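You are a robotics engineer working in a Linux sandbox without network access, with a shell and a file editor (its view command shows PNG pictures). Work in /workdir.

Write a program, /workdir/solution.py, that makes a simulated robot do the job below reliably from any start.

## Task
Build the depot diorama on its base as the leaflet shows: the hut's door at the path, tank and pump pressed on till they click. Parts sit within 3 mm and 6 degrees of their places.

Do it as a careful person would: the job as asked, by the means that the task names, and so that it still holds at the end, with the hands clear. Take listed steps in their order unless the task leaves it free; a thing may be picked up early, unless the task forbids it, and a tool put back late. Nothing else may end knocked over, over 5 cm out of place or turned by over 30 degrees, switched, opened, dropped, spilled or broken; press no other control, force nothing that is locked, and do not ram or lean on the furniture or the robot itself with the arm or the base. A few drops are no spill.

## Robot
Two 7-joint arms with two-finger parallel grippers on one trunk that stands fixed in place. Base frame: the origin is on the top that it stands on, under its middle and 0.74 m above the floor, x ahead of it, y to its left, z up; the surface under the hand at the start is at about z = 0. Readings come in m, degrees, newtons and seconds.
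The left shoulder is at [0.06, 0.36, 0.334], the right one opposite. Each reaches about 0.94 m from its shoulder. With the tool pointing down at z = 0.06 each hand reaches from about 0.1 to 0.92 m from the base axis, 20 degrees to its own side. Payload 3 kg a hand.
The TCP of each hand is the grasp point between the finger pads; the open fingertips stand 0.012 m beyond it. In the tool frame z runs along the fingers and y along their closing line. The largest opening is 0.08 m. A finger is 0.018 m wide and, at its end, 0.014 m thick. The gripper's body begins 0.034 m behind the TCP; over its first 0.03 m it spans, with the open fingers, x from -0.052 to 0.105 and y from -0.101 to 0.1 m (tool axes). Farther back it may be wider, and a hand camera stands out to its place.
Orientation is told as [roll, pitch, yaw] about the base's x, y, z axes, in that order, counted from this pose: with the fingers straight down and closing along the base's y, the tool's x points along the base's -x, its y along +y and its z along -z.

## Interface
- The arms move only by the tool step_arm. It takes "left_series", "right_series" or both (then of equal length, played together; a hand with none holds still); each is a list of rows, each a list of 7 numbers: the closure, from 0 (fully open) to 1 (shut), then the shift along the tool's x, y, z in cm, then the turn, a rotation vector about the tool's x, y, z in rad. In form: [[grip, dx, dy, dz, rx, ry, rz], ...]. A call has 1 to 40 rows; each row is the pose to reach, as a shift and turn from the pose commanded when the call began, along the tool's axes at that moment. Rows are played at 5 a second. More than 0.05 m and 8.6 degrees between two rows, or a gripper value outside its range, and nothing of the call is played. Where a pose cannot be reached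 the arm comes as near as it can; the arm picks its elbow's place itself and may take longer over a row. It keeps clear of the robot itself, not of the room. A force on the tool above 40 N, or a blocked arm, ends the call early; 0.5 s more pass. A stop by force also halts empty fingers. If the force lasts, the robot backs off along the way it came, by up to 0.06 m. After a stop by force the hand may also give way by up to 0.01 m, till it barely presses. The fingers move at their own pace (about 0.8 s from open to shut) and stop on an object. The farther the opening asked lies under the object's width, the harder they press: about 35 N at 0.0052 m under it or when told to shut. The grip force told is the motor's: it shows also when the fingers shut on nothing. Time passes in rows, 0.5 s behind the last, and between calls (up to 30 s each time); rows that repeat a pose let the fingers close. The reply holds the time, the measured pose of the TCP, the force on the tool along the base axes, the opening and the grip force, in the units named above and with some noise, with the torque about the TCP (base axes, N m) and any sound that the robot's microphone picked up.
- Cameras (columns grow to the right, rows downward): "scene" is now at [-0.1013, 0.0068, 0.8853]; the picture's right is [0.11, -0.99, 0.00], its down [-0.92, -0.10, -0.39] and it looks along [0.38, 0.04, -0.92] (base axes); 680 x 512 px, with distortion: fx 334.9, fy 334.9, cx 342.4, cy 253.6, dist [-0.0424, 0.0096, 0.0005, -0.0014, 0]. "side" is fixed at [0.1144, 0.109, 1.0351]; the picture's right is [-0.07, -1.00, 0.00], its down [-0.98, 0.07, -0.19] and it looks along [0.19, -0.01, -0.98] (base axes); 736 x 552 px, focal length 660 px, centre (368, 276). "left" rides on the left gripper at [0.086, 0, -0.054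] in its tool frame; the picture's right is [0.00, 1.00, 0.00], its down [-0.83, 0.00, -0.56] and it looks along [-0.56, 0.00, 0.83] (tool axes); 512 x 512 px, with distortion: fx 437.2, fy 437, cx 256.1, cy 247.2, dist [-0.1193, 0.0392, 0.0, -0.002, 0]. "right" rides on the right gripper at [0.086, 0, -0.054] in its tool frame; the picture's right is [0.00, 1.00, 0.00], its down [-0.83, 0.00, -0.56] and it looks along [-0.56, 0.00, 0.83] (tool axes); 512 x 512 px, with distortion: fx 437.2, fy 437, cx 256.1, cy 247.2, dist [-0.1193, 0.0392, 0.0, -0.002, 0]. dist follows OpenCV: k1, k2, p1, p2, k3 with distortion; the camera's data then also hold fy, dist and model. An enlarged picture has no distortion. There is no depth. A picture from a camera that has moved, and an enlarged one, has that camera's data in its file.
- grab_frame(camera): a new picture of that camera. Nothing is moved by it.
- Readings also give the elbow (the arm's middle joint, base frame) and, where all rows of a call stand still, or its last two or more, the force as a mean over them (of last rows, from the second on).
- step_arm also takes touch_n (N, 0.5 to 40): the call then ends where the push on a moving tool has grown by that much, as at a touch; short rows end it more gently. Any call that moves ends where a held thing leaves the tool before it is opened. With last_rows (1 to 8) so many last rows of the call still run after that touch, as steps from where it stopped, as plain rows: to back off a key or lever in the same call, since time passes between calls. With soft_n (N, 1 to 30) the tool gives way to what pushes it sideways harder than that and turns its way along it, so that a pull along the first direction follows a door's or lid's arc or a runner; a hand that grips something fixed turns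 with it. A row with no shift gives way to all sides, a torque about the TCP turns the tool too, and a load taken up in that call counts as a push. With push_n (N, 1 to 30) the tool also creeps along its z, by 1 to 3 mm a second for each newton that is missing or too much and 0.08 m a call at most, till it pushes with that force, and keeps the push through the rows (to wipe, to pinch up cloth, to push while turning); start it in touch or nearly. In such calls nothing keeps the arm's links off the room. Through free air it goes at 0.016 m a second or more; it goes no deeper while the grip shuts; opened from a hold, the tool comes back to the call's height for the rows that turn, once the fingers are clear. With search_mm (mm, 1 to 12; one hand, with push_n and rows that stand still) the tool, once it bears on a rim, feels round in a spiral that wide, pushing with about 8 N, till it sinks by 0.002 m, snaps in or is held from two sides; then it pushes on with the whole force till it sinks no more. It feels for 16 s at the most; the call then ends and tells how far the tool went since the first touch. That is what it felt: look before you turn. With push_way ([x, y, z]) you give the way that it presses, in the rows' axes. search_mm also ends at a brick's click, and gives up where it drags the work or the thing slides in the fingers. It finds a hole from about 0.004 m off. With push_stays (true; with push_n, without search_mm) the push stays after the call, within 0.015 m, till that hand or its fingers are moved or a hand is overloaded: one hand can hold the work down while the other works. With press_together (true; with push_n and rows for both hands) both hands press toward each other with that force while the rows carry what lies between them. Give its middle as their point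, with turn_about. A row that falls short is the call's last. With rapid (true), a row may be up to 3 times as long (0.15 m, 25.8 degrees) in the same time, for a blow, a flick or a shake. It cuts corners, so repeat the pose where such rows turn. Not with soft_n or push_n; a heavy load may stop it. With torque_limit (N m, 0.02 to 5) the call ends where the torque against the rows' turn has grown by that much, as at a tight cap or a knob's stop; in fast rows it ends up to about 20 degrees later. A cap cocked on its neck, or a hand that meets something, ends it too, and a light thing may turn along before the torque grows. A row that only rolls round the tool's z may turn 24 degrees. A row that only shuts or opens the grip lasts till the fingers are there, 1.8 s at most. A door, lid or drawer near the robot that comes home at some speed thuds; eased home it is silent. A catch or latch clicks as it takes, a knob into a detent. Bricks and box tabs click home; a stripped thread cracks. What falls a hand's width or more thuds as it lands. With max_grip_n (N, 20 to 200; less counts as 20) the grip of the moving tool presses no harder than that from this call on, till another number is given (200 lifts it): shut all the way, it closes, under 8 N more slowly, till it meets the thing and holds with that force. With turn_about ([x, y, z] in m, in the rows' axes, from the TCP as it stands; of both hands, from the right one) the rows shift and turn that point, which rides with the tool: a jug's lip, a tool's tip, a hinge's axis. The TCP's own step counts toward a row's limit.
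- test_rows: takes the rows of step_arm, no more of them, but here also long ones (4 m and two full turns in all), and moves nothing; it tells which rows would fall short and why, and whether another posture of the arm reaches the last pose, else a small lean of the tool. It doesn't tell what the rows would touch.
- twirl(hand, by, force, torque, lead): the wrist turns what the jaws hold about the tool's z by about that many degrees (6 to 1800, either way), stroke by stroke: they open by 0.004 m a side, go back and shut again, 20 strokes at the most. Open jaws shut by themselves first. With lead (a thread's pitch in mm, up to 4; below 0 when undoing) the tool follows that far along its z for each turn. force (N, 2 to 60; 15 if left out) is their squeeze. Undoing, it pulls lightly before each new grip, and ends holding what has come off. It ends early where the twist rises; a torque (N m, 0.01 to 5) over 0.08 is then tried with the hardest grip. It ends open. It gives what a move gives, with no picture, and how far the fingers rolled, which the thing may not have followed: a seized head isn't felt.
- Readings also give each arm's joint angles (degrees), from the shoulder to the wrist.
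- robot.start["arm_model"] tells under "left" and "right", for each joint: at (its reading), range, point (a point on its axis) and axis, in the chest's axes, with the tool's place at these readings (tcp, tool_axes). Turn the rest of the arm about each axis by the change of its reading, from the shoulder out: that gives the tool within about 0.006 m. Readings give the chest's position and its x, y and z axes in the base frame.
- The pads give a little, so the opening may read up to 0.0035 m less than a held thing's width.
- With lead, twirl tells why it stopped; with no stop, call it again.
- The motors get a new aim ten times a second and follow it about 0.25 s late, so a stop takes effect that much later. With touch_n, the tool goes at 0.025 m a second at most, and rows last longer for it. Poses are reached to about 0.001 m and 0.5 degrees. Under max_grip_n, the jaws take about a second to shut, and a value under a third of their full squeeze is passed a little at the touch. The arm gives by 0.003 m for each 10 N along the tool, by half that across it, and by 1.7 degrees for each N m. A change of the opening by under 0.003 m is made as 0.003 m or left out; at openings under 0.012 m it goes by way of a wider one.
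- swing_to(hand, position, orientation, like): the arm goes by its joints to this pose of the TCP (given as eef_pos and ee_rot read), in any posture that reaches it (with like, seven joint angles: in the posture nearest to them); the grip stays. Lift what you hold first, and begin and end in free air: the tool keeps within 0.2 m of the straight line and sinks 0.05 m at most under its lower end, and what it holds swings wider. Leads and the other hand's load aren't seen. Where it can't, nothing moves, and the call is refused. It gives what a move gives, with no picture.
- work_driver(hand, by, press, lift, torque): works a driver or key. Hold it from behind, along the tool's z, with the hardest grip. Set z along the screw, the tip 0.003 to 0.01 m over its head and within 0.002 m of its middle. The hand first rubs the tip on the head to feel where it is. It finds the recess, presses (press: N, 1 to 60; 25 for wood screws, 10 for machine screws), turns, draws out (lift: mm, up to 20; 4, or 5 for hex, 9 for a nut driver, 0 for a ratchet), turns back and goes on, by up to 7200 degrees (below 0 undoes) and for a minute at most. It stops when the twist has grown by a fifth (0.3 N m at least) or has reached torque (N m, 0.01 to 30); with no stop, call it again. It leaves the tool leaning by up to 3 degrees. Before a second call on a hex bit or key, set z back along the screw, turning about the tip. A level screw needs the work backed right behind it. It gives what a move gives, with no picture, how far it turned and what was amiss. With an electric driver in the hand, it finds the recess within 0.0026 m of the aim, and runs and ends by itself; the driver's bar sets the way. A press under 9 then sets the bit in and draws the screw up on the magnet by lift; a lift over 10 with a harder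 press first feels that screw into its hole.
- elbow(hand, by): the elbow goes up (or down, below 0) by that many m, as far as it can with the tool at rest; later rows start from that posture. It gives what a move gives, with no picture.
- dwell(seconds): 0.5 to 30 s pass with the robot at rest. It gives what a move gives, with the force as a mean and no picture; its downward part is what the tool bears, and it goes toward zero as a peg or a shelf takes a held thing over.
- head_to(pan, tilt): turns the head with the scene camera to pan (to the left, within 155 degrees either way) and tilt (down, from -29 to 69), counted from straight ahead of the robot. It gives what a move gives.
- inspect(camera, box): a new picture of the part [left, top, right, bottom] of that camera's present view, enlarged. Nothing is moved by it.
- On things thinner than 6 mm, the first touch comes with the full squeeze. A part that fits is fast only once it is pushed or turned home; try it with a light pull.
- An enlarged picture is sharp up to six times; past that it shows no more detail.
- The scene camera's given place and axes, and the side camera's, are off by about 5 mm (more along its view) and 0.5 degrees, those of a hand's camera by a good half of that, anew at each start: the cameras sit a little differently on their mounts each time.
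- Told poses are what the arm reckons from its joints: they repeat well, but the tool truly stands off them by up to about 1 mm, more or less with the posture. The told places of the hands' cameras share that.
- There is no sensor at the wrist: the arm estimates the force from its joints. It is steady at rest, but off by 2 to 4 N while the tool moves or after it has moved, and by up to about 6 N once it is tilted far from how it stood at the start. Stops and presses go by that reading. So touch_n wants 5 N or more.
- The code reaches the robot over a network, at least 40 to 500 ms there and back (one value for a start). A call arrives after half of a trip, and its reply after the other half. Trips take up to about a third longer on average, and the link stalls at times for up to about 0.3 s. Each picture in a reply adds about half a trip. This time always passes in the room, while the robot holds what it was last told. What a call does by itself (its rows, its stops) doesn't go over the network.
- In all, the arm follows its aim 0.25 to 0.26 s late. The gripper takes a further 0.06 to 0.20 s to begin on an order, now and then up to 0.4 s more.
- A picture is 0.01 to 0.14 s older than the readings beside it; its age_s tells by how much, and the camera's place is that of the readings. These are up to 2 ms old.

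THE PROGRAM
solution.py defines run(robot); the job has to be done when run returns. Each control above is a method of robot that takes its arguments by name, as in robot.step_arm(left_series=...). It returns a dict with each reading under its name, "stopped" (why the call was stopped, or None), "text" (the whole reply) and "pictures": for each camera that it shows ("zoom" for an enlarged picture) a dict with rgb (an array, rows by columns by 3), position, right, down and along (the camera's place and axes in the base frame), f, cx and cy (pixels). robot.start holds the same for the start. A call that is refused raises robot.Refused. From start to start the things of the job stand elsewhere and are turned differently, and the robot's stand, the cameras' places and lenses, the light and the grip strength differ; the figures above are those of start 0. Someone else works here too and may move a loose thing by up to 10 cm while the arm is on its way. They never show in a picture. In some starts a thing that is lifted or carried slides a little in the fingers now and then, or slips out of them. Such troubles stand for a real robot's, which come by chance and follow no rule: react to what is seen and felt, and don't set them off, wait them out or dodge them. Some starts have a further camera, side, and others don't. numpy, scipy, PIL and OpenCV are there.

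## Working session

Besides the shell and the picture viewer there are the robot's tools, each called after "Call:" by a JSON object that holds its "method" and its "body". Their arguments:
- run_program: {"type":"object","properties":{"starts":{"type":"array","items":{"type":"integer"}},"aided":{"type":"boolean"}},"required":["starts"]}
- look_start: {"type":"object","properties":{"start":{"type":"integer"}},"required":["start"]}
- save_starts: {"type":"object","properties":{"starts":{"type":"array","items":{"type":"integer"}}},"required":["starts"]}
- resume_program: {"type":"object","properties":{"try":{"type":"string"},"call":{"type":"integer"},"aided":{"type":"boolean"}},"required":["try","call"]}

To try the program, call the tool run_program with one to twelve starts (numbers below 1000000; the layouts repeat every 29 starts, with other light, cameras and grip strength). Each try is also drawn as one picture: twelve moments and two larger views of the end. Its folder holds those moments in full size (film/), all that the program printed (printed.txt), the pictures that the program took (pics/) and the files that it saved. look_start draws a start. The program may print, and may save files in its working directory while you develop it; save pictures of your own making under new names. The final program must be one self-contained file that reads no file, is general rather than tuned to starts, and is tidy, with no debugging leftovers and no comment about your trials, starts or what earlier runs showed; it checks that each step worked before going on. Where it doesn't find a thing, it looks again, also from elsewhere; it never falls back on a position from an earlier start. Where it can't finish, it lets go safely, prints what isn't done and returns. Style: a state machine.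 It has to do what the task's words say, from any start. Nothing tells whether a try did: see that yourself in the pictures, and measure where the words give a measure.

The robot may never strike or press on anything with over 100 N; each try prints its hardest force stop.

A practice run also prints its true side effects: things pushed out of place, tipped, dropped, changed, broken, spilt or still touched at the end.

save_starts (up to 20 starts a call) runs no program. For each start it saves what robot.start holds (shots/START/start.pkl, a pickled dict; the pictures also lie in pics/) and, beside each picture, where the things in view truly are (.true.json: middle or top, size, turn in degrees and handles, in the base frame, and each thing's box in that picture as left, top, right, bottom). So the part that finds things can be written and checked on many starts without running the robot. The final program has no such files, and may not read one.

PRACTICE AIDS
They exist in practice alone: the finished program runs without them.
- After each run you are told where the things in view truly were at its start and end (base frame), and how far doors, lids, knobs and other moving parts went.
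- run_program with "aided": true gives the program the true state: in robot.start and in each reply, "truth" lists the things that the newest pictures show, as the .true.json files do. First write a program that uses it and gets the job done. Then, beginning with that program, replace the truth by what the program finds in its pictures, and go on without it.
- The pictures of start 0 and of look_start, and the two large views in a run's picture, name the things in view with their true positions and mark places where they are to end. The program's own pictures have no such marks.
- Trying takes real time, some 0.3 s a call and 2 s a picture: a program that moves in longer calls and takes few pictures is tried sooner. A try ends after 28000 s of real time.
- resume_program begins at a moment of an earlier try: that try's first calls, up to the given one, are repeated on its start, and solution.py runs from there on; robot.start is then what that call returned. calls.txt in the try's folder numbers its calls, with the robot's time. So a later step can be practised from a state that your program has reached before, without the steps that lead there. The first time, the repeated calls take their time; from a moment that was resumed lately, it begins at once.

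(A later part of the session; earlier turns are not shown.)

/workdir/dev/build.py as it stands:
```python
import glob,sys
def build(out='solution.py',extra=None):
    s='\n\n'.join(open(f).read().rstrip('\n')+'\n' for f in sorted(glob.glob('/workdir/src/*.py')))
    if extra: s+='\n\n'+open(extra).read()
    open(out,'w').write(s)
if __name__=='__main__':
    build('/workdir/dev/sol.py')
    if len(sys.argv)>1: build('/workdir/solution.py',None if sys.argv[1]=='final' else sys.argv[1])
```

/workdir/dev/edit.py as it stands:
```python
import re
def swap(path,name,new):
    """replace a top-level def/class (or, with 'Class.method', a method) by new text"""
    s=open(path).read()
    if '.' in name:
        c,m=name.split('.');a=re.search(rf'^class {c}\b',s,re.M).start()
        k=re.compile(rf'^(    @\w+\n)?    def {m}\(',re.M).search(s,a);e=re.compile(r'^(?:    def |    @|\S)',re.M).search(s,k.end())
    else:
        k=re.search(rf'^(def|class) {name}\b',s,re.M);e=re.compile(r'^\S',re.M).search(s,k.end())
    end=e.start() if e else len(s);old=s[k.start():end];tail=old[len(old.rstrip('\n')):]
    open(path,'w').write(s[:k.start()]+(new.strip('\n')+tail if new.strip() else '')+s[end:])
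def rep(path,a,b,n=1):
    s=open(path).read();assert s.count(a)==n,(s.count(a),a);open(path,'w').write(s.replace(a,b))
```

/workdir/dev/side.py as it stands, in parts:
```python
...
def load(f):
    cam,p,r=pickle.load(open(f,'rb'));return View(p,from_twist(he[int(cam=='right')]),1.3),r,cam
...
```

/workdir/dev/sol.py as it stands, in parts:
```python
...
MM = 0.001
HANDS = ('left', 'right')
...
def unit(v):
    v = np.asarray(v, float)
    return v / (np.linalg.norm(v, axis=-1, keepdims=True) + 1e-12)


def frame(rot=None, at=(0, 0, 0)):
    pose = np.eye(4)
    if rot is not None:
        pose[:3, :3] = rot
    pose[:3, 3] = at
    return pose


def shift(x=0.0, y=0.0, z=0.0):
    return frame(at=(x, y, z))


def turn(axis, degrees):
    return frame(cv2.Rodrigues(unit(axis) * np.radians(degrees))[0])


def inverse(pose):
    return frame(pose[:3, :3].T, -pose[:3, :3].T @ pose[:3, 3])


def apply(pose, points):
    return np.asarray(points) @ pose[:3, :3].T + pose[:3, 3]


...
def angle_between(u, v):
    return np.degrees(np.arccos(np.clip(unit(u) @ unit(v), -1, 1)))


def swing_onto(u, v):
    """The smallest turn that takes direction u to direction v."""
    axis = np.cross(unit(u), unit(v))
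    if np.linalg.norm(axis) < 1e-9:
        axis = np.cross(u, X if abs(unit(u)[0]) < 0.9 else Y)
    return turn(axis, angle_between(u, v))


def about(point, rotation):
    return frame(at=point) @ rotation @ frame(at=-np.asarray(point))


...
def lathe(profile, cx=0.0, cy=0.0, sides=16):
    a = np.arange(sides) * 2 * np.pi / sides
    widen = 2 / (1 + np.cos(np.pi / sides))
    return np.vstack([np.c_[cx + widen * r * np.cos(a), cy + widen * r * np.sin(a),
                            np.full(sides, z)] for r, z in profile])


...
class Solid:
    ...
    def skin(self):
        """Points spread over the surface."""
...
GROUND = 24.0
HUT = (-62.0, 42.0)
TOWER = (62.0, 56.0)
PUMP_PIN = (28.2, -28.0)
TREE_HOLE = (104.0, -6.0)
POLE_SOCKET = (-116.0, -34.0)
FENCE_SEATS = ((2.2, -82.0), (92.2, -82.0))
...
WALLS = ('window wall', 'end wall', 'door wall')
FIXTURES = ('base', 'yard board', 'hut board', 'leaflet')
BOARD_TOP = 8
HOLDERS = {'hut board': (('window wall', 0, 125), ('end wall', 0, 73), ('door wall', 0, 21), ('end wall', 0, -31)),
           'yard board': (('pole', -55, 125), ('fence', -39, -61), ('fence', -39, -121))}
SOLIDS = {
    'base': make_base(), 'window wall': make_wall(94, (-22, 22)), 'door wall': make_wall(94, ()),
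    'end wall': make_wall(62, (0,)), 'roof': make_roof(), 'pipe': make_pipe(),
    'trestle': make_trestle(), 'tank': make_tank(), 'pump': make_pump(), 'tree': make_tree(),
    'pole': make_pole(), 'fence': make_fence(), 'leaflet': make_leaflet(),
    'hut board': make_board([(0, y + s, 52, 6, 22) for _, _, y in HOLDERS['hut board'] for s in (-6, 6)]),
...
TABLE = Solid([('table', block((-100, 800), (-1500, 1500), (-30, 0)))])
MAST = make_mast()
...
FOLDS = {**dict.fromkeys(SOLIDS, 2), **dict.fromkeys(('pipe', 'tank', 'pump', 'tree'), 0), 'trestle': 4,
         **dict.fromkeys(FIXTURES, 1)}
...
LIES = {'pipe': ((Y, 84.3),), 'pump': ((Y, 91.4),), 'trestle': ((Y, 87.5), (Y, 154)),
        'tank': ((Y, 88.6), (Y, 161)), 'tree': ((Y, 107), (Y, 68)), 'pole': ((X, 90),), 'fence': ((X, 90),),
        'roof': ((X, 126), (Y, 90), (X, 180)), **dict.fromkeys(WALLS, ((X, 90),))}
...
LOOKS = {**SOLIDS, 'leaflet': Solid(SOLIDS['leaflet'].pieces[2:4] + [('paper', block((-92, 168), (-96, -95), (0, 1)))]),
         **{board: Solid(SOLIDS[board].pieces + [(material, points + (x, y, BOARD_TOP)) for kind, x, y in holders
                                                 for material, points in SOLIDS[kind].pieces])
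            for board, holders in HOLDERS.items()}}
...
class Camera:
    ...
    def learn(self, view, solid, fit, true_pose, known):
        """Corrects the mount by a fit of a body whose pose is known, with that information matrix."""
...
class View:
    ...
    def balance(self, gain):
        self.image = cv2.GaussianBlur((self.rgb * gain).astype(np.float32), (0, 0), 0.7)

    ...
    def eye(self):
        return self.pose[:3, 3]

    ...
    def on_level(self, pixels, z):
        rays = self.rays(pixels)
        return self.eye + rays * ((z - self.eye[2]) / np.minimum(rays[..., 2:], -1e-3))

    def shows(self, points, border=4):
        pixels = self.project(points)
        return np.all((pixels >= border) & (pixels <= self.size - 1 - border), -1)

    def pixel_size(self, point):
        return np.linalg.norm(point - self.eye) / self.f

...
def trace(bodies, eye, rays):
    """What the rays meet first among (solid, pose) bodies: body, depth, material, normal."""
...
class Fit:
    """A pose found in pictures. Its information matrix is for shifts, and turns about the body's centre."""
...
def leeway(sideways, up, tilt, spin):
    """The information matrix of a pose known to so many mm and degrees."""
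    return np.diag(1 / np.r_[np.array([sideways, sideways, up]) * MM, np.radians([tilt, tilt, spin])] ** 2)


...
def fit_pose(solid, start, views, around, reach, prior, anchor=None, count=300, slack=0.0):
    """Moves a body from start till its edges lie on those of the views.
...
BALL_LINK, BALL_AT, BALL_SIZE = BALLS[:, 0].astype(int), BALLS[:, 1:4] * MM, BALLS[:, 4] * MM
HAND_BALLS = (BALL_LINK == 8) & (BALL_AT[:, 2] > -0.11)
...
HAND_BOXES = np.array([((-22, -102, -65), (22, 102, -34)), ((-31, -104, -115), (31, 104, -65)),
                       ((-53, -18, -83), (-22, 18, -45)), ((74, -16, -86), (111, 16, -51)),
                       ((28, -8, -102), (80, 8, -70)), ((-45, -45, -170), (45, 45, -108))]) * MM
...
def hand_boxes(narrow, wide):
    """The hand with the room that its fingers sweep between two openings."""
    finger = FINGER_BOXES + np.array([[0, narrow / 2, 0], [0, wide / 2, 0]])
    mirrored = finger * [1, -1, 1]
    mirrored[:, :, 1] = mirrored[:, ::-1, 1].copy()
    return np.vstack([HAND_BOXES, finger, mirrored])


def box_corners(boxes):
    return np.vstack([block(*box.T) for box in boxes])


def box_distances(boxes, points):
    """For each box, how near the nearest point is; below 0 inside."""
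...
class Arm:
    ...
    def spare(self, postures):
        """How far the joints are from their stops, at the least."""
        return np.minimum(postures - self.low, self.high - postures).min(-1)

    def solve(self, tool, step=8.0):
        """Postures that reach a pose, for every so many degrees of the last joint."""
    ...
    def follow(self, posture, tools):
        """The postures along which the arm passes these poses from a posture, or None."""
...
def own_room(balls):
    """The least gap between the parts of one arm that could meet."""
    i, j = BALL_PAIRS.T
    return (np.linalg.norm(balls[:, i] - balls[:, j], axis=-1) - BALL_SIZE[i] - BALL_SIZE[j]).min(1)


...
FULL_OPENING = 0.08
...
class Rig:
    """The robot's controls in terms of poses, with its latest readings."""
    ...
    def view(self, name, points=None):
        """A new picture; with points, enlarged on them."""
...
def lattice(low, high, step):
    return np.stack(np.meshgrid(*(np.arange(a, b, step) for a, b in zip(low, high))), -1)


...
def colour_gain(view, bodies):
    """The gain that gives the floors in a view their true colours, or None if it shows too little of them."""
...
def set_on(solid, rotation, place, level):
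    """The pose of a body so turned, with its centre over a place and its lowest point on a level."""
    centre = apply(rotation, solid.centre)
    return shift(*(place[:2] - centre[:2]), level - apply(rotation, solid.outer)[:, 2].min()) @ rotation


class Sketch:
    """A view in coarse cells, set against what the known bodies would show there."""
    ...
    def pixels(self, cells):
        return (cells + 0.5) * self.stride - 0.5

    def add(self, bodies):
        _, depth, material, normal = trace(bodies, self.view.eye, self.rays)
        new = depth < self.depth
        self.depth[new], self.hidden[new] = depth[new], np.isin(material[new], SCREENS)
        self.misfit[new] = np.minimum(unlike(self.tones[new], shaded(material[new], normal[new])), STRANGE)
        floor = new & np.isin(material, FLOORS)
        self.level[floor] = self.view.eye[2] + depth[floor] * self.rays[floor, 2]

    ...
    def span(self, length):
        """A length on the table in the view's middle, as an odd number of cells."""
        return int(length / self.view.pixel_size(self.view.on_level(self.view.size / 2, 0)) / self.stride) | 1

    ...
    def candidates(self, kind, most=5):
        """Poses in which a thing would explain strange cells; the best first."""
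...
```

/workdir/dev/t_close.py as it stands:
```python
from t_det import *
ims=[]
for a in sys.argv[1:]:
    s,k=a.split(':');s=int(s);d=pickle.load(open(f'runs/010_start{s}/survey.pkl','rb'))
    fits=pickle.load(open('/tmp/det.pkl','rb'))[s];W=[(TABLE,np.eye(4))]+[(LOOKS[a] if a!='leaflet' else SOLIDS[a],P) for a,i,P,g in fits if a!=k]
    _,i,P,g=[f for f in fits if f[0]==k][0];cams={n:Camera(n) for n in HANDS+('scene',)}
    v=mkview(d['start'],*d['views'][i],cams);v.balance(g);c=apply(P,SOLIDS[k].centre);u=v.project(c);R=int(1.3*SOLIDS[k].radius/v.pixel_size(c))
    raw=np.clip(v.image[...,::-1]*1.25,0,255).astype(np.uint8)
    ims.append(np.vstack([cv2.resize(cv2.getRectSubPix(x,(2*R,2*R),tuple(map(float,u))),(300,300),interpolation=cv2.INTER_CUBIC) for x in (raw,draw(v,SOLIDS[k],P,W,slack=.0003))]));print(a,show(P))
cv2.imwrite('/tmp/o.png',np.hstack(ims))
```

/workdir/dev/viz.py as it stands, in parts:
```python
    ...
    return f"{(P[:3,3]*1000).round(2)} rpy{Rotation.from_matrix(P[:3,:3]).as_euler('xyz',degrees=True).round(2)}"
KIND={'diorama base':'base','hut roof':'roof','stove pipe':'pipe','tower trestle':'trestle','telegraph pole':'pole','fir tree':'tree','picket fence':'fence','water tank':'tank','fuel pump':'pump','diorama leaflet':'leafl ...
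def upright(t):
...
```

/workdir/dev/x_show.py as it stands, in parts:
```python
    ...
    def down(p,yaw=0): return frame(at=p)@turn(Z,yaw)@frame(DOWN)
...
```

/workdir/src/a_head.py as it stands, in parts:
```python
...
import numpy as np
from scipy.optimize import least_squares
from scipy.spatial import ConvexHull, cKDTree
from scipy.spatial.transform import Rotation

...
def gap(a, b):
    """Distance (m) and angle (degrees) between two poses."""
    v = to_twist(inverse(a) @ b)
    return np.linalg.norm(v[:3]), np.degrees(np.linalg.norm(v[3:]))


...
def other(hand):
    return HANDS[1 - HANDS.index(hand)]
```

View /tmp/o.png

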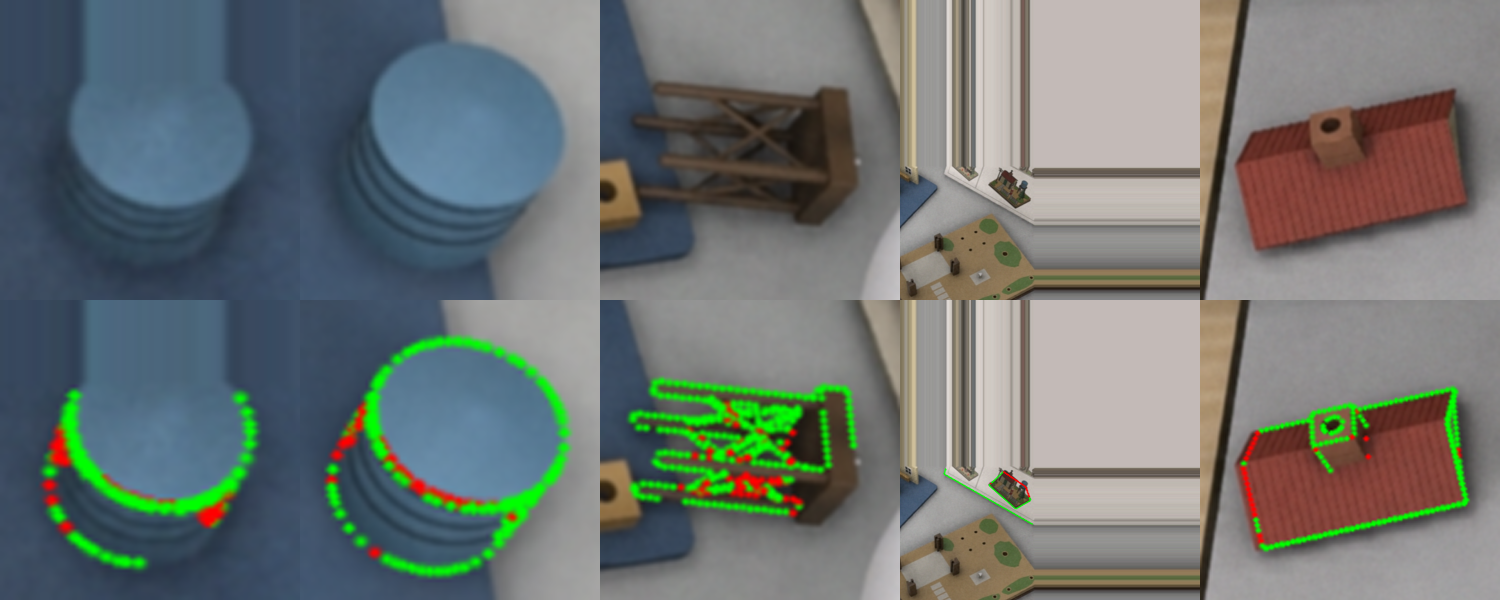

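```bash
cd /workdir
cat > src/g_room.py <<'EOF'
# --------------------------------------------------------- what stands where

PARTS = ('window wall', 'end wall', 'end wall', 'door wall', 'roof', 'tank', 'tree', 'trestle', 'pump', 'pipe',
         'pole', 'fence', 'fence')
SLACK = {**dict.fromkeys(SOLIDS, 0.3 * MM), **dict.fromkeys(WALLS + ('base',), 0.0), 'tree': MM, 'leaflet': MM}
KIT_RADIUS = 0.62


class Thing:
    """A thing of the job where it was last seen; blur (m) is how far off that may be."""

    def __init__(self, kind):
        self.kind, self.solid = kind, SOLIDS[kind]
        self.host, self.local, self.blur = None, None, 1.0
        self.seen = self.held = self.built = False
        self.mirages = []

    @property
    def pose(self):
        return self.local if self.host is None else self.host.pose @ self.local

    @property
    def centre(self):
        return apply(self.pose, self.solid.centre)

    @property
    def found(self):
        return self.seen and (self.host is None or self.host.seen)

    def put(self, pose, blur, host=None):
        self.local = pose if host is None else inverse(host.pose) @ pose
        self.host, self.blur, self.seen = host, blur, True

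    def covers(self, points):
        """Which points lie over this fixture."""
        return np.all(np.abs(apply(inverse(self.pose), points)[..., :2]) < self.solid.high[:2], -1)


def view_error(view, point):
    """How far a view may misplace what it shows at a point."""
    return 0.5 * MM + np.linalg.norm(point - view.eye) * (0.004 if view.camera.name in HANDS else 0.014)


def shown_share(solid, pose, eye, around, view=None):
    """How much of a body is in sight from an eye, and within a view's frame."""
    points = apply(pose, solid.skin[::len(solid.skin) // 80 + 1])
    free = trace(around, eye, unit(points - eye))[1] > np.linalg.norm(points - eye, axis=1) - 4 * MM
    return (free if view is None else free & view.shows(points)).mean()


class Room:
    """The things of the job, kept up to date by each new view."""

    def __init__(self):
        self.things = [Thing(kind) for kind in FIXTURES + PARTS]
        self.base, self.floors, self.parts = self.things[0], self.things[:3], self.things[len(FIXTURES):]
        self.heaps = np.zeros((0, 3))

    def missing(self):
        return [t for t in self.things if not t.seen and not t.held]

    def bodies(self, *but):
        return [(TABLE, np.eye(4))] + [(t.solid, t.pose) for t in self.things if t.found and t not in but]

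    def level(self, points):
        """The height of the table, board or base under points."""
        return np.max([np.zeros(np.shape(points)[:-1])]
                      + [t.covers(points) * (GROUND if t is self.base else BOARD_TOP) * MM
                         for t in self.floors if t.seen], axis=0)

    def settled(self, thing, pose, eye):
        """A pose slid along the line of sight till it rests on its floor, and how sure that height is (mm)."""
        points, centre = apply(pose, thing.solid.outer), apply(pose, thing.solid.centre)
        floor = self.level(points) * (thing.kind not in FIXTURES)
        feet = floor[thing.solid.outer[:, 2] < MM]
        if angle_between(pose[:3, 2], Z) < 6 and not np.ptp(feet):
            rise, doubt = feet[0] - pose[2, 3], 0.4
        else:
            rise, doubt = (floor - points[:, 2]).max(), 1.5
        return shift(*(centre - eye) * rise / min(centre[2] - eye[2], -0.03)) @ pose, doubt

    def measure(self, thing, view, start, blur, solid=None):
        """Fits a resting thing in a view, from a pose that may be off by blur."""
        solid, error = solid or thing.solid, view_error(view, start[:3, 3]) / MM
        riders = [t for t in self.things if t.host is thing and t.seen]
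        around = self.bodies(thing, *riders) + [(t.solid, start @ t.local) for t in riders]
        anchor, doubt = self.settled(thing, start, view.eye)
        if thing.kind in FIXTURES:
            anchor = about(anchor[:3, 3], swing_onto(anchor[:3, 2], Z)) @ anchor
        prior = leeway(blur / MM, max(doubt, error / 3), error / 20 if thing.kind in FIXTURES else 4,
                       np.degrees(blur / solid.radius) + 3 * (thing.kind not in FIXTURES))
        return fit_pose(solid, start, [view], around, 1.5 * blur, prior, anchor, slack=SLACK[thing.kind])

    def accept(self, thing, pose, view):
        """Takes a pose that was seen in a view for a thing's own."""
        blur, first = view_error(view, pose[:3, 3]), thing.local is None
        if blur > 2.5 * MM:
            pose = self.settled(thing, pose, view.eye)[0]
        hosts = [t for t in self.floors if t.seen and thing.kind not in FIXTURES and t.covers(pose[:3, 3])]
        thing.put(pose, blur, *hosts[:1])
        for kind, x, y in HOLDERS.get(thing.kind, ()) if first else ():
            for part in [t for t in self.parts if t.kind == kind and t.local is None][:1]:
                part.put(pose @ shift(x * MM, y * MM, BOARD_TOP * MM), 4 * MM, thing)

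    def review(self, view, things=None):
        """Checks things against a view: corrects those that are there, and strikes those that are gone."""
        gain = colour_gain(view, self.bodies())
        if gain is not None:
            view.camera.gain = gain
            view.balance(gain)
        for thing in self.things if things is None else things:
            if not thing.found or thing.held or thing.built:
                continue
            fixture, error = thing.kind in FIXTURES, view_error(view, thing.centre)
            if not fixture and (view.camera.name not in HANDS or thing.solid.radius < 22 * view.pixel_size(thing.centre)):
                continue
            share = shown_share(thing.solid, thing.pose, view.eye, self.bodies(thing) + view.screens, view)
            if share < (0.2 if fixture else 0.4):
                continue
            fit = self.measure(thing, view, thing.pose, thing.blur + error + MM)
            if fit.quality > 0.5:
                if thing is self.base and fit.quality > 0.6 and share > 0.35:
                    fit = self.calibrate(view, fit)
                if error < 2.5 * thing.blur:
                    self.accept(thing, fit.pose, view)
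            elif share > 0.55 or things is not None:
                thing.seen = False
                if thing.blur > 2 * error:
                    thing.mirages.append(thing.centre)

    def calibrate(self, view, fit):
        """Corrects a camera's mount by the base, which lies flat on the table."""
        flat = about(fit.pose[:3, 3], swing_onto(fit.pose[:3, 2], Z)) @ fit.pose
        before = view.pose
        view.camera.learn(view, self.base.solid, fit, shift(z=-flat[2, 3]) @ flat, leeway(500, 0.6, 0.1, 90))
        fit.pose = view.pose @ inverse(before) @ fit.pose
        return fit

    def search(self, view, things):
        """Looks for missing things in a view."""
        sketch = Sketch(view, self.bodies(), 2.5 * MM) if things else None
        for thing in things:
            fixture, best = thing.kind in FIXTURES, Fit(None)
            stocked = thing.kind in HOLDERS and thing.local is None
            for pose in [] if thing.seen else sketch.candidates(thing.kind):
                centre = apply(pose, thing.solid.centre)
                remote = self.base.local is not None and np.linalg.norm(centre - self.base.centre) > KIT_RADIUS
                refuted = any(np.linalg.norm(centre - place) < 0.03 for place in thing.mirages)
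                if remote or best.quality > 0.85 or (refuted and view_error(view, centre) > 2.5 * MM):
                    continue
                fit = self.measure(thing, view, pose, 4 * MM + 0.03 * thing.solid.radius, LOOKS[thing.kind] if stocked else None)
                if fit.quality > best.quality and shown_share(thing.solid, fit.pose, view.eye, view.screens, view) > 0.3:
                    best = fit
            if best.quality > (0.55 if fixture else 0.64):
                self.accept(thing, best.pose, view)
                sketch.add([(t.solid, t.pose) for t in self.things if thing in (t, t.host)])

    def note_clutter(self, view):
        """Takes large strange patches for heaps that grow toward their middles."""
        sketch = Sketch(view, self.bodies(), 6 * MM)
        clutter = sketch.clutter()
        inward = cv2.distanceTransform(clutter.astype(np.uint8), cv2.DIST_L2, 3)[clutter] / sketch.span(1.0)
        points = view.on_level(sketch.pixels(np.argwhere(clutter)[:, ::-1]), 0.01)
        points[:, 2] = np.minimum(0.012 + 0.45 * inward, 0.08)
        self.heaps = np.vstack([self.heaps, points])
EOF
cat > dev/worlds.py <<'EOF'
"""Rooms for the 29 layouts from the saved truth (planner tests)."""
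from viz import *
TRUTH=pickle.load(open('/workdir/dev/truth0.pkl','rb'))
def true_pose(t,az=None):
    k=KIND[t['name']];S=SOLIDS[k];R=turn(Z,t['yaw'])
    if t.get('tilt',0)>15: R=turn(Z,t['yaw']+(az or 0))@turn(Y,t['tilt'])
    return frame(at=t['centre'])@R@shift(0,0,-t['size'][2]/2)
if __name__=='__main__':
    print({tuple(np.round([t['centre'][2] for t in TRUTH[s] if t['name']=='diorama base'],4)) for s in TRUTH})
    det=pickle.load(open('/tmp/det.pkl','rb'))
    for s,fits in det.items():
        for k,i,P,g in fits:
            for t in TRUTH[s]:
                if KIND.get(t['name'])==k and t.get('tilt',0)>15: print(s,k,t['yaw'],t['tilt'],'az',round((np.degrees(np.arctan2(P[1,2],P[0,2]))-t['yaw'])%360),'tilt',round(angle_between(P[:3,2],Z)),end=' | ')
    for s in range(29):
        have=[KIND.get(t['name']) for t in TRUTH[s]];m=[k for k in set(FIXTURES+PARTS) if have.count(k)<(FIXTURES+PARTS).count(k)]
        print(s,m,end='; ')
EOF
python3 dev/build.py && python3 dev/worlds.py
```

```text
{(np.float64(0.034),)}
1 pump 102.0 91 az 273 tilt 87 | 1 pipe 70.0 85 az 95 tilt 87 | 11 pump 108.0 92 az 80 tilt 94 | 11 pipe -169.0 85 az 106 tilt 80 | 12 pump 128.0 91 az 88 tilt 91 | 12 pipe -76.0 85 az 96 tilt 86 | 18 pump -109.0 92 az 359 tilt 91 | 18 pipe -169.0 85 az 95 tilt 86 | 20 trestle -102.0 95 az 359 tilt 94 | 20 pump -39.0 91 az 89 tilt 87 | 20 pipe 105.0 85 az 96 tilt 89 | 21 pump 73.0 92 az 359 tilt 93 | 21 pipe -130.0 85 az 95 tilt 83 | 24 pump -10.0 91 az 272 tilt 90 | 25 trestle 119.0 152 az 182 tilt 152 | 25 pump -45.0 92 az 359 tilt 90 | 25 pipe 123.0 85 az 96 tilt 84 | 27 pump 50.0 91 az 87 tilt 93 | 5 pump 55.0 92 az 2 tilt 91 | 5 pipe -154.0 85 az 92 tilt 80 | 6 pump -90.0 92 az 1 tilt 93 | 6 pipe 81.0 85 az 95 tilt 85 | 9 pump -5.0 92 az 360 tilt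 91 | 9 pipe -64.0 85 az 95 tilt 79 | 0 ['hut board']; 1 ['yard board']; 2 ['yard board']; 3 ['hut board', 'yard board']; 4 ['hut board', 'yard board']; 5 ['hut board']; 6 ['hut board', 'yard board']; 7 ['hut board', 'yard board']; 8 ['hut board', 'yard board']; 9 ['hut board']; 10 ['yard board']; 11 ['roof']; 12 ['hut board', 'yard board', 'leaflet']; 13 ['hut board']; 14 ['hut board', 'yard board']; 15 ['hut board', 'yard board']; 16 ['hut board', 'yard board']; 17 ['hut board']; 18 ['roof']; 19 ['hut board']; 20 ['hut board', 'yard board']; 21 ['hut board', 'yard board']; 22 ['hut board', 'yard board']; 23 ['hut board', 'yard board']; 24 ['yard board']; 25 ['hut board', 'yard board']; 26 ['hut board', 'yard board']; 27 ['hut board', 'yard board']; 28 ['yard board']; 
```

```bash
cd /workdir && cat > src/h_space.py <<'EOF'
# --------------------------------------------------- free space and the ways

PARK = {hand: np.radians([out, -25, 0, -110, 0, 55, 0]) for hand, out in zip(HANDS, (20, -20))}
AT_EASE = np.radians([0, 10, 0, -120, 0, 130, 0])
JOINT_EFFORT = np.array([1, 1, 0.8, 0.8, 0.5, 0.5, 0.3])
CRUISE_HEIGHT, CRUISE_GAP = 0.17, 0.022
BACK_OFF = 0.06


class Obstacles:
    """Points on all that stands on the table, and on what may stand at the wall beside the kit."""

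    def __init__(self, room, but=None):
        things = [t for t in room.things if t.local is not None and not t.held]
        centres = np.array([t.centre for t in things if t.kind not in FIXTURES] + [np.zeros(3)])
        to_kit = cKDTree(centres[:, :2])
        bank = lattice((0.48, -1.1), (0.78, 1.1), 0.025).reshape(-1, 2)
        bank = np.c_[bank, np.minimum(1.9 * (bank[:, 0] - 0.47), 0.27)][to_kit.query(bank)[0] > 0.2]
        heaps = room.heaps[to_kit.query(room.heaps[:, :2])[0] > 0.06]
        for thing in things:
            if thing.kind in FIXTURES:
                bank, heaps = bank[~thing.covers(bank)], heaps[~thing.covers(heaps)]
        skins = np.vstack([apply(t.pose, t.solid.skin) for t in things if t is not but] + [MAST.skin])
        self.wall = max(0.71, skins[:, 0].max(), centres[:, 0].max() + 0.08)
        self.points = np.vstack([skins[skins[:, 2] > 2 * MM], bank, heaps])
        self.tree = cKDTree(self.points)

    def distance(self, points):
        nearest = self.tree.query(points, distance_upper_bound=0.12)[0]
        return np.minimum.reduce([nearest, points[..., 2], self.wall - points[..., 0]])

    def near(self, point, radius):
        return self.points[((self.points - point) ** 2).sum(1) < radius ** 2]


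def load_balls(opening, solid=None, pose=None):
    """Centres, in the tool's frame, of small balls that cover the fingers and what they hold."""
    centres = [(0, side * (opening / 2 + y), z) for side in (-1, 1) for y, z in ((0.007, 0.002), (0.018, -0.02))]
    if solid is None:
        return np.array(centres)
    sparse = solid.skin[np.unique(np.round(solid.skin / 0.022), axis=0, return_index=True)[1]]
    return np.vstack([centres, apply(pose, sparse)])


class Space:
    """Where one arm can go, with the other in a given posture."""

    def __init__(self, rig, hand, obstacles, rival_posture):
        self.arm, self.obstacles = rig.arms[hand], obstacles
        rival = rig.arms[other(hand)]
        self.rival = rival.balls(rival.frames(rival_posture))[0]

    def gaps(self, postures, load=None):
        """For each posture, the arm's least gap and its lowest point. The hand counts only with a load."""
        frames = self.arm.frames(postures)
        balls = self.arm.balls(frames)
        counted = (BALL_LINK >= 2) & (~HAND_BALLS | (load is not None))
        centres, sizes, own = balls[:, counted], BALL_SIZE[counted], 1.5 * own_room(balls)
        if load is not None:
            held = np.einsum('nij,kj->nki', frames[:, -1, :3, :3], load) + frames[:, -1, None, :3, 3]
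            centres, sizes = np.concatenate([centres, held], 1), np.r_[sizes, np.full(len(load), 0.011)]
            trunk = BALL_LINK <= 3
            apart = np.linalg.norm(held[:, :, None] - balls[:, None, trunk], axis=-1) - BALL_SIZE[trunk]
            own = np.minimum(own, apart.min((1, 2)))
        to_rival = (cdist(centres.reshape(-1, 3), self.rival) - BALL_SIZE).min(1).reshape(len(centres), -1)
        room = np.minimum(self.obstacles.distance(centres), to_rival) - sizes
        return np.minimum(room.min(1), own), (centres[..., 2] - sizes).min(1)

    def postures(self, tool, load=None):
        """The postures that reach a pose with room to spare, and their costs; the easiest first."""
        postures = self.arm.solve(tool)
        if not len(postures):
            return postures, np.zeros(0)
        gaps = self.gaps(postures, load)[0]
        costs = (((postures - AT_EASE) ** 2) @ [0.05, 0.1, 0.3, 0.1, 0.2, 0.1, 0.02]
                 + 4 * np.maximum(0.3 - self.arm.spare(postures), 0) + 40 * np.maximum(0.04 - gaps, 0)
                 + 3 * np.maximum(postures[:, 3] + 0.9, 0))
        order = [i for i in np.argsort(costs) if gaps[i] > 0.012]
        return postures[order], costs[order]

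    def ways_out(self, posture):
        """Postures on the way up from one, straight and slanting away from the arm's stand."""
        tool = self.arm.tool(posture)
        away, found = unit((tool[:3, 3] - self.arm.shoulder) * [1, 1, 0]), []
        for way in (Z, unit(Z + away), unit(Z - away / 2), unit(Z / 4 + away)):
            passed = [posture]
            for far in (0.05, 0.1, 0.16):
                passed = self.arm.follow(passed[-1], [shift(*way * (far - less)) @ tool for less in (0.025, 0)])
                if passed is None:
                    break
                found.append(passed[-1])
        return found

    def toll(self, a, b, load, least):
        """What a swing costs beside its length: nothing if it is high and clear, infinity if it is barred."""
        postures = np.linspace(a, b, int(np.abs(b - a) @ JOINT_EFFORT / 0.06) + 3)
        gaps, lowest = self.gaps(postures, load)
        if gaps.min() < least:
            return np.inf
        tips = np.einsum('nij,kj->nki', self.arm.frames(postures)[:, -1, :2], [(0, 0.05, 0, 1), (0, -0.05, 0, 1)])
        sideways = np.linalg.norm(np.diff(tips, axis=0), axis=-1).max(1)
        return (300 * sideways @ np.maximum(CRUISE_HEIGHT - lowest[1:], 0)
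                + 25 * np.maximum(1.5 * CRUISE_GAP - gaps, 0).sum())

    def route(self, start, goal, load):
        """Postures through which the arm can swing from start to goal, or None."""
        ends = np.minimum(self.gaps([start, goal], load)[0] - 2 * MM, CRUISE_GAP)
        nodes, tolls = [start, goal], {}
        vias = self.ways_out(start) + self.ways_out(goal)
        for end in (start, goal):
            place = self.arm.tool(end)[:3, 3] - self.arm.shoulder
            vias += [np.r_[np.arctan2(place[1], place[0]), np.radians(bend), end[6]]
                     for bend in ((-10, 0, -125, 0, 115), (-30, 0, -135, 0, 105))]
        dice = np.random.default_rng(0)
        for spread in (0.25, 0.4, 0.6, 0.8):
            vias = np.clip(vias, self.arm.low + 0.05, self.arm.high - 0.05)
            nodes += list(vias[self.gaps(vias, load)[0] > CRUISE_GAP])
            lengths = cdist(nodes * JOINT_EFFORT, nodes * JOINT_EFFORT) + 0.5
            for (i, j), toll in tolls.items():
                lengths[i, j] = lengths[j, i] = lengths[i, j] + toll
            while True:
                before, path = dijkstra(lengths, indices=1, return_predecessors=True)[1], [0]
                if before[0] < 0:
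                    break
                while path[-1] != 1:
                    path.append(before[path[-1]])
                fresh = [(i, j) for i, j in map(sorted, zip(path, path[1:])) if (i, j) not in tolls]
                if not fresh:
                    return [nodes[i] for i in path]
                for i, j in fresh:
                    tolls[i, j] = self.toll(nodes[i], nodes[j], load, min([CRUISE_GAP] + [ends[k] for k in (i, j) if k < 2]))
                    lengths[i, j] = lengths[j, i] = lengths[i, j] + tolls[i, j]
            pairs = dice.choice(nodes, (40, 2))
            vias = pairs.mean(1) + dice.normal(0, spread, (40, 7))
        return None

    def legs(self, a, b):
        """A swing cut into legs on which the tool keeps near a straight line."""
        middle = (a + b) / 2
        places = self.arm.frames([a, middle, b])[:, -1, :3, 3]
        if np.linalg.norm(places[1] - places[::2].mean(0)) < 0.04 and (np.abs(b - a) * JOINT_EFFORT).max() < 1:
            return [b]
        return self.legs(a, middle) + self.legs(middle, b)
EOF
cat > src/i_plan.py <<'EOF'
# ------------------------------------------------- grips and how to use them

# Where a part can be gripped: the point (mm), the closing line, the width there (mm) and a cost.
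HOLDS = {
    **{kind: [((0, 0, 42), Y, 5, 0), ((0, 0, 49), Y, 5, 0.4), ((half - 10, 0, 46), Y, 5, 2), ((0, 0, 28), Z, 56, 2),
              ((half - 12, 0, 28), Z, 56, 2.2), ((0, 0, 44), X, 2 * half, 1.5)]
       for kind, half in zip(WALLS, (47, 31, 47))},
    'roof': [((0, 0, 40), Y, 22, 0), ((0, 0, 41.5), X, 22, 0.2), ((0, 0, 2), Y, 61, 3)],
    'pipe': [((0, 0, 23), Y, 10, 0), ((0, 0, 20), Y, 10, 0.1), ((0, 0, 17), Y, 10, 0.3), ((0, 0, 11), Y, 10, 1),
             ((0, 0, 35), Y, 16.4, 4), ((0, 0, 20.5), Z, 41, 3)],
    'trestle': [((0, 0, 78), Y, 46, 0), ((13, 0, 79), Y, 46, 0.5)] + [((17, 0, z), Y, 39.8, 2) for z in (10, 35, 58)],
    'tank': [((0, 0, 21), Y, 45, 0), ((0, 0, 12), Y, 45, 1)],
    'pump': [((0, 0, 21), Y, 17.3, 0), ((0, 0, 18), Y, 17.3, 0.1), ((0, 0, 33), Y, 18.8, 0.8), ((0, 0, 45), Y, 15.6, 3),
             ((0, 0, 3), Y, 20.4, 3), ((0, 0, 25.5), Z, 51, 2)],
    'tree': [((0, 0, 97), Y, 21.6, 0), ((0, 0, 34), Y, 9.8, 0.5), ((0, 0, 84), Y, 27.7, 1)],
    'pole': [((0, 0, 119), Y, 7, 0), ((0, 0, 100), Y, 7.2, 0.5), ((0, 0, 75), Y, 7.4, 0.3)],
    'fence': [((0, 0, 37), Y, 4.8, 0), ((0, 0, 42), Y, 4.8, 0.3), ((12, 0, 38), Y, 4.8, 0.5), ((0, 0, 32), X, 70, 2)],
    }
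# The ways in which a part may be put down to be gripped anew, with their costs.
RESTS = {**{kind: [(Y, 0, 0)] for kind in ('roof', 'tank')}, **dict.fromkeys(WALLS, [(Y, 0, 0), (Y, 90, 1), (X, 90, 8)]),
         **{kind: [(Y, 0, 0), (*LIES[kind][0], 4)] for kind in ('pump', 'trestle')},
         **{kind: [(*LIES[kind][0], 0)] for kind in ('pipe', 'tree', 'pole', 'fence')}}
FINGERTIP = np.array([(side * x, 0, z) for side in (-1, 1) for x, z in ((9, -6), (9, 9), (6.5, 12.3))]) * MM
MOST_LEAN, FAIR_COST = 78, 9


def symmetries(kind, step):
    return np.array([turn(Z, yaw) for yaw in range(0, 360, 360 // FOLDS[kind] if FOLDS[kind] else step)])


def lean_cost(tools):
    """A cost for tools that lean, and more where their closing line is not level or their camera hangs low."""
    lean = np.degrees(np.arccos(np.clip(-tools[..., 2, 2], -1, 1)))
    roll = np.degrees(np.arcsin(np.minimum(np.abs(tools[..., 2, 1]), 1)))
    cost = lean / 90 + (lean / 60) ** 3 + (roll / 14) ** 2 + 0.6 * np.maximum(-tools[..., 2, 0], 0)
    return np.where((lean > MOST_LEAN) | (roll > 33), np.inf, cost)


class Grip:
    """The tool's pose on a part, the width between its pads, and the width that its fingers have to pass."""

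    def __init__(self, solid, pose):
        self.pose, self.key = pose, (pose * [50, 50, 50, 1500]).round().astype(int).tobytes()
        skin = apply(inverse(pose), solid.skin)
        passed = skin[(np.abs(skin[:, 0]) < 9 * MM) & (skin[:, 2] < 12 * MM) & (skin[:, 2] > -6 * MM)]
        self.width = 2 * np.abs(passed[:, 1]).max(initial=0)
        passed = skin[(np.abs(skin[:, 0]) < 12 * MM) & (skin[:, 2] < 14 * MM)]
        self.girth = 2 * np.abs(passed[:, 1]).max(initial=0)
        self.possible = self.girth < FULL_OPENING - 4 * MM and box_distances(HAND_BOXES, skin).min() > 3 * MM


class Stop:
    """The hand where it takes or leaves a part, with its postures backed off empty and lifted with the part."""

    def __init__(self, tool, opening, empty, laden, cost):
        self.tool, self.opening, self.empty, self.laden, self.cost = tool, opening, empty, laden, cost


class Move:
    """One hand takes a part and brings it to a goal: its seat, or a rest on the way."""

    def __init__(self, hand, grip, take, leave, goal, cost):
        self.hand, self.grip, self.take, self.leave, self.goal, self.cost = hand, grip, take, leave, goal, cost
        self.final = False


class Planner:
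    """Chooses the hand and the grip that bring a part to its seat, by way of a rest if need be."""

    def __init__(self, rig, room, part, barred):
        self.room, self.part, self.barred = room, part, barred
        self.obstacles = Obstacles(room, part)
        self.spaces = {hand: Space(rig, hand, self.obstacles, PARK[other(hand)]) for hand in HANDS}
        self.rooms, self.stops = {}, {}

    def grips(self, pose):
        """(cost, turn of the part, tool on the part, width) of the ways to grip a part that lies so."""
        copies, found = symmetries(self.part.kind, 15), []
        for point, line, width, cost in HOLDS[self.part.kind]:
            along = X if line is Z else -Z
            square = frame(np.c_[np.cross(line, along), line, along])
            for tilt, flip in itertools.product(range(-180, 180, 15), (0, 180) if point[0] or line is Z else (0,)):
                grip = shift(*np.multiply(point, MM)) @ turn(line, tilt) @ square @ turn(Z, flip) @ shift(z=-3 * MM)
                costs = cost + lean_cost(pose @ copies @ grip)
                found += [(c, copy, grip, width * MM) for c, copy in zip(costs, copies) if c < np.inf]
        return found

    def off_floor(self, tool, width):
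        """A tool slid up along its pads till the fingertips clear the floor, or None if they would miss the part."""
        tips = apply(tool, np.vstack([FINGERTIP + (0, side * (width / 2 + y), 0) for side in (-1, 1) for y in (0, 0.018)]))
        up = unit(Z - tool[2, 1] * tool[:3, 1])
        rise = max((self.room.level(tips) + 1.3 * MM - tips[:, 2]).max(), 0) / up[2]
        overlap = ((FINGERTIP - 3 * MM * Z) @ tool[:3, :3].T @ -up).max() - rise
        return shift(*up * rise) @ tool if overlap > 0.8 * MM else None

    def hand_room(self, tool, grip, lift):
        """The opening with which the hand fits in at a pose, and a cost for the tightness; or None."""
        near = self.obstacles.near(apply(tool, -0.07 * Z), 0.19)
        near = apply(inverse(tool), near[near[:, 2] > self.room.level(tool[:3, 3]) + 0.8 * MM])
        lifted = np.vstack([near - tool[2, :3] * lift * share for share in ((0, 0.5, 1) if tool[2, 2] > -0.99 else (0,))])
        swept = np.array([[0, 0, -BACK_OFF], [0, 0, 0]])
        corners = apply(tool, box_corners(HAND_BOXES))
        body = min(box_distances(HAND_BOXES + swept, lifted[lifted[:, 2] < -0.012]).min(),
                   (corners[:, 2] - self.room.level(corners)).min(), self.obstacles.wall - corners[:, 0].max())
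        near = near[np.all(np.abs(near[:, :2]) < (0.02, 0.08), 1)]
        for play in (6 * MM, 4 * MM, 2.5 * MM, 1.3 * MM) if body > 4 * MM else ():
            opening = min(grip.girth + 2 * play, FULL_OPENING)
            fingers = box_distances(hand_boxes(grip.width, opening)[len(HAND_BOXES):] + swept, near).min()
            if fingers > min(0.6 * play, 2 * MM):
                return opening, 120 * max(0.016 - body, 0) + max(3 * MM / play - 0.7, 0)
        return None

    def stop(self, hand, tool, grip, lift):
        """How a hand would stand at a pose, or None if it can't."""
        key = tool.round(4).tobytes()
        if key not in self.rooms:
            self.rooms[key] = self.hand_room(tool, grip, lift)
        if (hand, key) not in self.stops:
            self.stops[hand, key], space = None, self.spaces[hand]
            failures = sum(h == hand and np.all(np.less(gap(t, tool), (0.008, 12))) for h, t in self.barred)
            for posture, cost in list(zip(*space.postures(tool)))[:12:3] if self.rooms[key] else ():
                shares = np.linspace(0.25, 1, 4)
                empty = space.arm.follow(posture, [tool @ shift(z=-BACK_OFF * share) for share in shares])
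                laden = space.arm.follow(posture, [shift(z=lift * share) @ tool for share in shares])
                if empty is not None and laden is not None and space.gaps(np.r_[empty, laden])[0].min() > 0.012:
                    opening, tightness = self.rooms[key]
                    cost += tightness + 2 * failures + 6 * max(0.2 - space.arm.spare(np.r_[empty, laden]).min(), 0)
                    self.stops[hand, key] = Stop(tool, opening, empty[-1], laden[-1], cost)
                    break
        return self.stops[hand, key]

    def best_leave(self, hand, grip, goals, lift, bound=np.inf):
        """(cost, stop, goal) of the cheapest of the (cost, pose) goals that a hand can reach with a grip."""
        best = bound, None, None
        tools = np.array([goal for _, goal in goals]) @ grip.pose
        costs = lean_cost(tools) + [cost for cost, _ in goals]
        for k in np.argsort(costs, kind='stable')[:40]:
            stop = self.stop(hand, tools[k], grip, lift) if costs[k] + 0.25 < best[0] else None
            if stop and costs[k] + stop.cost < best[0]:
                best = costs[k] + stop.cost, stop, goals[k][1]
        return best

    def best_move(self, pose, goals, lift):
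        """The cheapest move of the part from a pose to one of the goals, or None."""
        targets, extras = np.array([goal for _, goal in goals]), np.array([cost for cost, _ in goals])
        options = [(cost + (lean_cost(targets @ grip) + extras).min(), cost, copy, grip, width)
                   for cost, copy, grip, width in self.grips(pose)]
        best, bound = None, 3 * FAIR_COST
        for least, cost, copy, grip, width in sorted(options, key=lambda option: option[0]):
            if least + 0.6 >= bound:
                break
            tool = self.off_floor(pose @ copy @ grip, width)
            grip = None if tool is None else Grip(self.part.solid, inverse(pose @ copy) @ tool)
            for hand in HANDS if grip and grip.possible and abs(grip.width - width) < 1.3 * MM else ():
                take = self.stop(hand, tool, grip, LIFT)
                if take and least + take.cost + 0.25 < bound:
                    more, leave, goal = self.best_leave(hand, grip, goals, lift, bound - cost - take.cost)
                    if leave:
                        bound = cost + take.cost + more
                        best = Move(hand, grip, take, leave, goal, bound)
        return best

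    def rests(self, seat):
        """(cost, pose) of open places on the table or a board where the part could be put down."""
        solid = self.part.solid
        spots = lattice((0.12, seat[1, 3] - 0.55), (0.56, seat[1, 3] + 0.45), 0.02).reshape(-1, 2) @ np.eye(2, 3)
        levels = self.room.level(spots[:, None] + lathe([(solid.radius + 0.015, 0)], sides=8))
        tall = self.obstacles.points[self.obstacles.points[:, 2] > 0.011]
        room = cKDTree(tall[:, :2]).query(spots[:, :2])[0]
        reaches = np.array([np.linalg.norm((spots - s.arm.shoulder)[:, :2], axis=1) for s in self.spaces.values()])
        costs = 20 * np.maximum(0.13 - room, 0) + 6 * np.maximum(np.abs(reaches - 0.48) - 0.14, 0).sum(0)
        costs[(np.ptp(levels, axis=1) > 0) | (room < 0.7 * solid.radius + 0.015)] = np.inf
        found = []
        for _ in range(4):
            k = costs.argmin()
            for axis, angle, cost in RESTS[self.part.kind] if costs[k] < np.inf else ():
                rolls = symmetries(self.part.kind, 90) if angle else [np.eye(4)]
                found += [(costs[k] + cost, set_on(solid, turn(Z, yaw) @ turn(axis, angle) @ roll, spots[k], levels[k, 0]))
                          for roll in rolls for yaw in range(0, 360, 45)]
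            costs[np.linalg.norm(spots - spots[k], axis=1) < 0.12] = np.inf
        return found

    def seats(self, seat, depth):
        """(cost, pose) of the part on its seat in each turn that looks alike, and short of it for a tight grip."""
        return [(cost, shift(z=depth * short) @ seat @ copy) for short, cost in ((0, 0), (0.25, 2), (0.5, 3))
                for copy in symmetries(self.part.kind, 30)]

    def plan(self, seat, depth):
        """The next move toward a seat that takes the part so deep, or None."""
        seats, lift = self.seats(seat, depth), depth + LIFT
        direct, first = self.best_move(self.part.pose, seats, lift), None
        rests = [] if direct and direct.cost < FAIR_COST else self.rests(seat)
        for _ in range(5):
            move = self.best_move(self.part.pose, rests, LIFT) if rests else None
            if move is None:
                break
            then = self.best_move(move.goal, seats, lift)
            if then and (direct is None or max(move.cost, then.cost) + 1.5 < direct.cost):
                return move
            first, rests = first or move, [rest for rest in rests if rest[1] is not move.goal]
        if direct:
            direct.final = True
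        return direct or first
EOF
cat > dev/tmp.py <<'EOF'
from edit import *
rep('src/a_head.py','from scipy.optimize import least_squares\nfrom scipy.spatial import ConvexHull, cKDTree\n','from scipy.sparse.csgraph import dijkstra\nfrom scipy.spatial import ConvexHull, cKDTree\nfrom scipy.spatial.distance import cdist\n')
rep('src/h_space.py','BACK_OFF = 0.06\n','BACK_OFF, LIFT = 0.06, 0.035\n')
EOF
python3 dev/tmp.py
cat > src/j_steps.py <<'EOF'
# ------------------------------------------------------- the leaflet's steps

class Step:
    """A part's seat on the base (mm, degrees), how deep it goes in (mm), and whether it clicks home."""

    def __init__(self, kind, place, z, depth, yaw=0, clicks=False):
        self.kind, self.depth, self.clicks = kind, depth * MM, clicks
        self.seat = shift(place[0] * MM, place[1] * MM, z * MM) @ turn(Z, yaw)


STEPS = (Step('window wall', (HUT[0], HUT[1] + 34), GROUND, 44),
         Step('end wall', (HUT[0] - 50, HUT[1]), GROUND, 44, yaw=90),
         Step('end wall', (HUT[0] + 50, HUT[1]), GROUND, 44, yaw=90),
         Step('door wall', (HUT[0], HUT[1] - 34), GROUND, 44),
         Step('roof', HUT, 72, 8),
         Step('pipe', HUT, 108, 12),
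         Step('trestle', TOWER, 10, 14),
         Step('tank', TOWER, 95, 10, clicks=True),
         Step('pump', PUMP_PIN, GROUND, 10, clicks=True),
         Step('tree', TREE_HOLE, 10, 14),
         Step('pole', POLE_SOCKET, 10, 14),
         Step('fence', FENCE_SEATS[0], 10, 14),
         Step('fence', FENCE_SEATS[1], 10, 14))
EOF
cat > dev/worlds.py <<'EOF'
"""Rooms for the 29 layouts from the saved truth (planner tests)."""
from viz import *
import types
TRUTH=pickle.load(open('/workdir/dev/truth0.pkl','rb'))
def true_pose(t,az=0):
    R=turn(Z,t['yaw'])
    if t.get('tilt',0)>15: R=turn(Z,t['yaw']+az)@turn(Y,t['tilt'])
    return frame(at=t['centre'])@R@shift(0,0,-t['size'][2]/2)
EXTRA={11:('roof',None),18:('roof',None),12:('leaflet',None)}
def world(s):
    st=pickle.load(open(f'/workdir/shots/{s}/start.pkl','rb'));rig=Rig(types.SimpleNamespace(start=st));room=Room()
    T=[t for t in TRUTH[s] if t['name'] in KIND];P={}
    for t in T: P.setdefault(KIND[t['name']],[]).append(t)
    def board(name,a,b):
        h=HOLDERS[name];u=np.subtract(P[h[a][0]][0]['centre'],np.mean([t['centre'] for t in P[h[b][0]]],0));hb=np.mean([x[1:] for x in h if x[0]==h[b][0]],0);v=np.subtract(h[a][1:],hb)
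        R=turn(Z,np.degrees(np.arctan2(u[1],u[0])-np.arctan2(v[1],v[0])));c=P[h[a][0]][0]['centre']
        return shift(c[0],c[1])@R@shift(-h[a][1]*MM,-h[a][2]*MM)
    room.things[1].put(board('yard board',0,1),MM);room.things[2].put(board('hut board',0,2),MM)
    for th in room.things:
        if th.seen: continue
        if P.get(th.kind):
            t=P[th.kind].pop();best=None
            for az in ((95,275) if th.kind=='pipe' else (0,90,180,270)):
                p=true_pose(t,az);pts=apply(p,th.solid.skin[::7])
                d=min([.002]+[o.solid.distance(apply(inverse(o.pose),pts[pts[:,2]>.012])).min(initial=1) for o in room.things if o.seen]) if t.get('tilt',0)>15 and (pts[:,2]>.012).any() else 0
                if best is None or d>best[0]+.001: best=d,p
            p=best[1]
            if th.kind not in FIXTURES: o=apply(p,th.solid.outer);p=shift(z=(room.level(o)-o[:,2]).max())@p
            if th.kind=='leaflet' and abs(t['yaw']+90)>45: p=p@turn(Z,-90 if abs(t['yaw'])<45 else 180)
            th.put(p,MM)
        else:
            fits=pickle.load(open('/workdir/dev/det.pkl','rb'))[s];p=[f[2] for f in fits if f[0]==th.kind][0]
            o=apply(p,th.solid.outer);th.put(shift(z=((room.level(o) if th.kind=='roof' else 0)-o[:,2]).max())@p,MM)
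    return rig,room
def lean(T): return f"{angle_between(T[:3,2],-Z)*(1 if T[2,0]>=0 else -1):.0f}"
if __name__=='__main__':
    for s in map(int,sys.argv[1:]) if sys.argv[1:] else range(29):
        rig,room=world(s);line=f'{s}:';t0=time.time();tr=0;at=dict(PARK);nl=0;hands=''
        for step in STEPS:
            part=[t for t in room.parts if t.kind==step.kind and not t.built][0];seat=room.base.pose@step.seat
            for n in range(4):
                t1=time.time();pl=Planner(rig,room,part,[]);m=pl.plan(seat,step.depth);t1=time.time()-t1
                if m is None: line+=f' {step.kind} NONE';break
                hands+=m.hand[0]
                if m.cost>4 or not m.final or t1>8: line+=f' {step.kind[:5]}{"" if m.final else "*"} {m.cost:.1f} {lean(m.take.tool)}/{lean(m.leave.tool)} w{m.grip.width*1000:.0f}{f" {t1:.0f}s" if t1>8 else ""};'
                t1=time.time();sp=pl.spaces[m.hand];full=Space(rig,m.hand,Obstacles(room),PARK[other(m.hand)]);at[other(m.hand)]=PARK[other(m.hand)]
                for S,a,b,l in ((full,at[m.hand],m.take.empty,load_balls(m.take.opening)),(sp,m.take.laden,m.leave.laden,load_balls(m.grip.width,part.solid,inverse(m.grip.pose)))):
                    r=S.route(a,b,l)
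                    if r is None: line+=f' NOROUTE({step.kind},{S is sp})'
                    else: nl+=sum(len(S.legs(p,q)) for p,q in zip(r,r[1:]))
                at[m.hand]=m.leave.empty;tr+=time.time()-t1
                part.put(m.goal,MM)
                if m.final: break
            part.put(seat,MM);part.built=True
        print(line,hands,f'legs {nl} {time.time()-t0:.0f}s (route {tr:.0f})',flush=True)
EOF
cp /tmp/det.pkl dev/det.pkl; python3 dev/build.py && timeout 550 python3 dev/worlds.py 0 1 2
```

```text
0: pipe NONE pump 8.9 -34/60 w19; NOROUTE(pump,False) NOROUTE(pump,True) llrrrrlllrrr legs 70 48s (route 39)
1: end w 5.4 30/30 w5; pipe 5.4 -10/75 w10; pump* 4.5 1/1 w17 18s; pump* 4.3 1/1 w17 20s; pump 7.7 46/-45 w19 10s; llllllrrllrrrrr legs 116 124s (route 63)
2: pipe* 3.9 5/6 w41; pipe 5.1 24/-60 w10; pump* 5.8 1/1 w17; pump 6.2 46/-45 w19; lllllrlrllrrrrr legs 109 60s (route 39)
```

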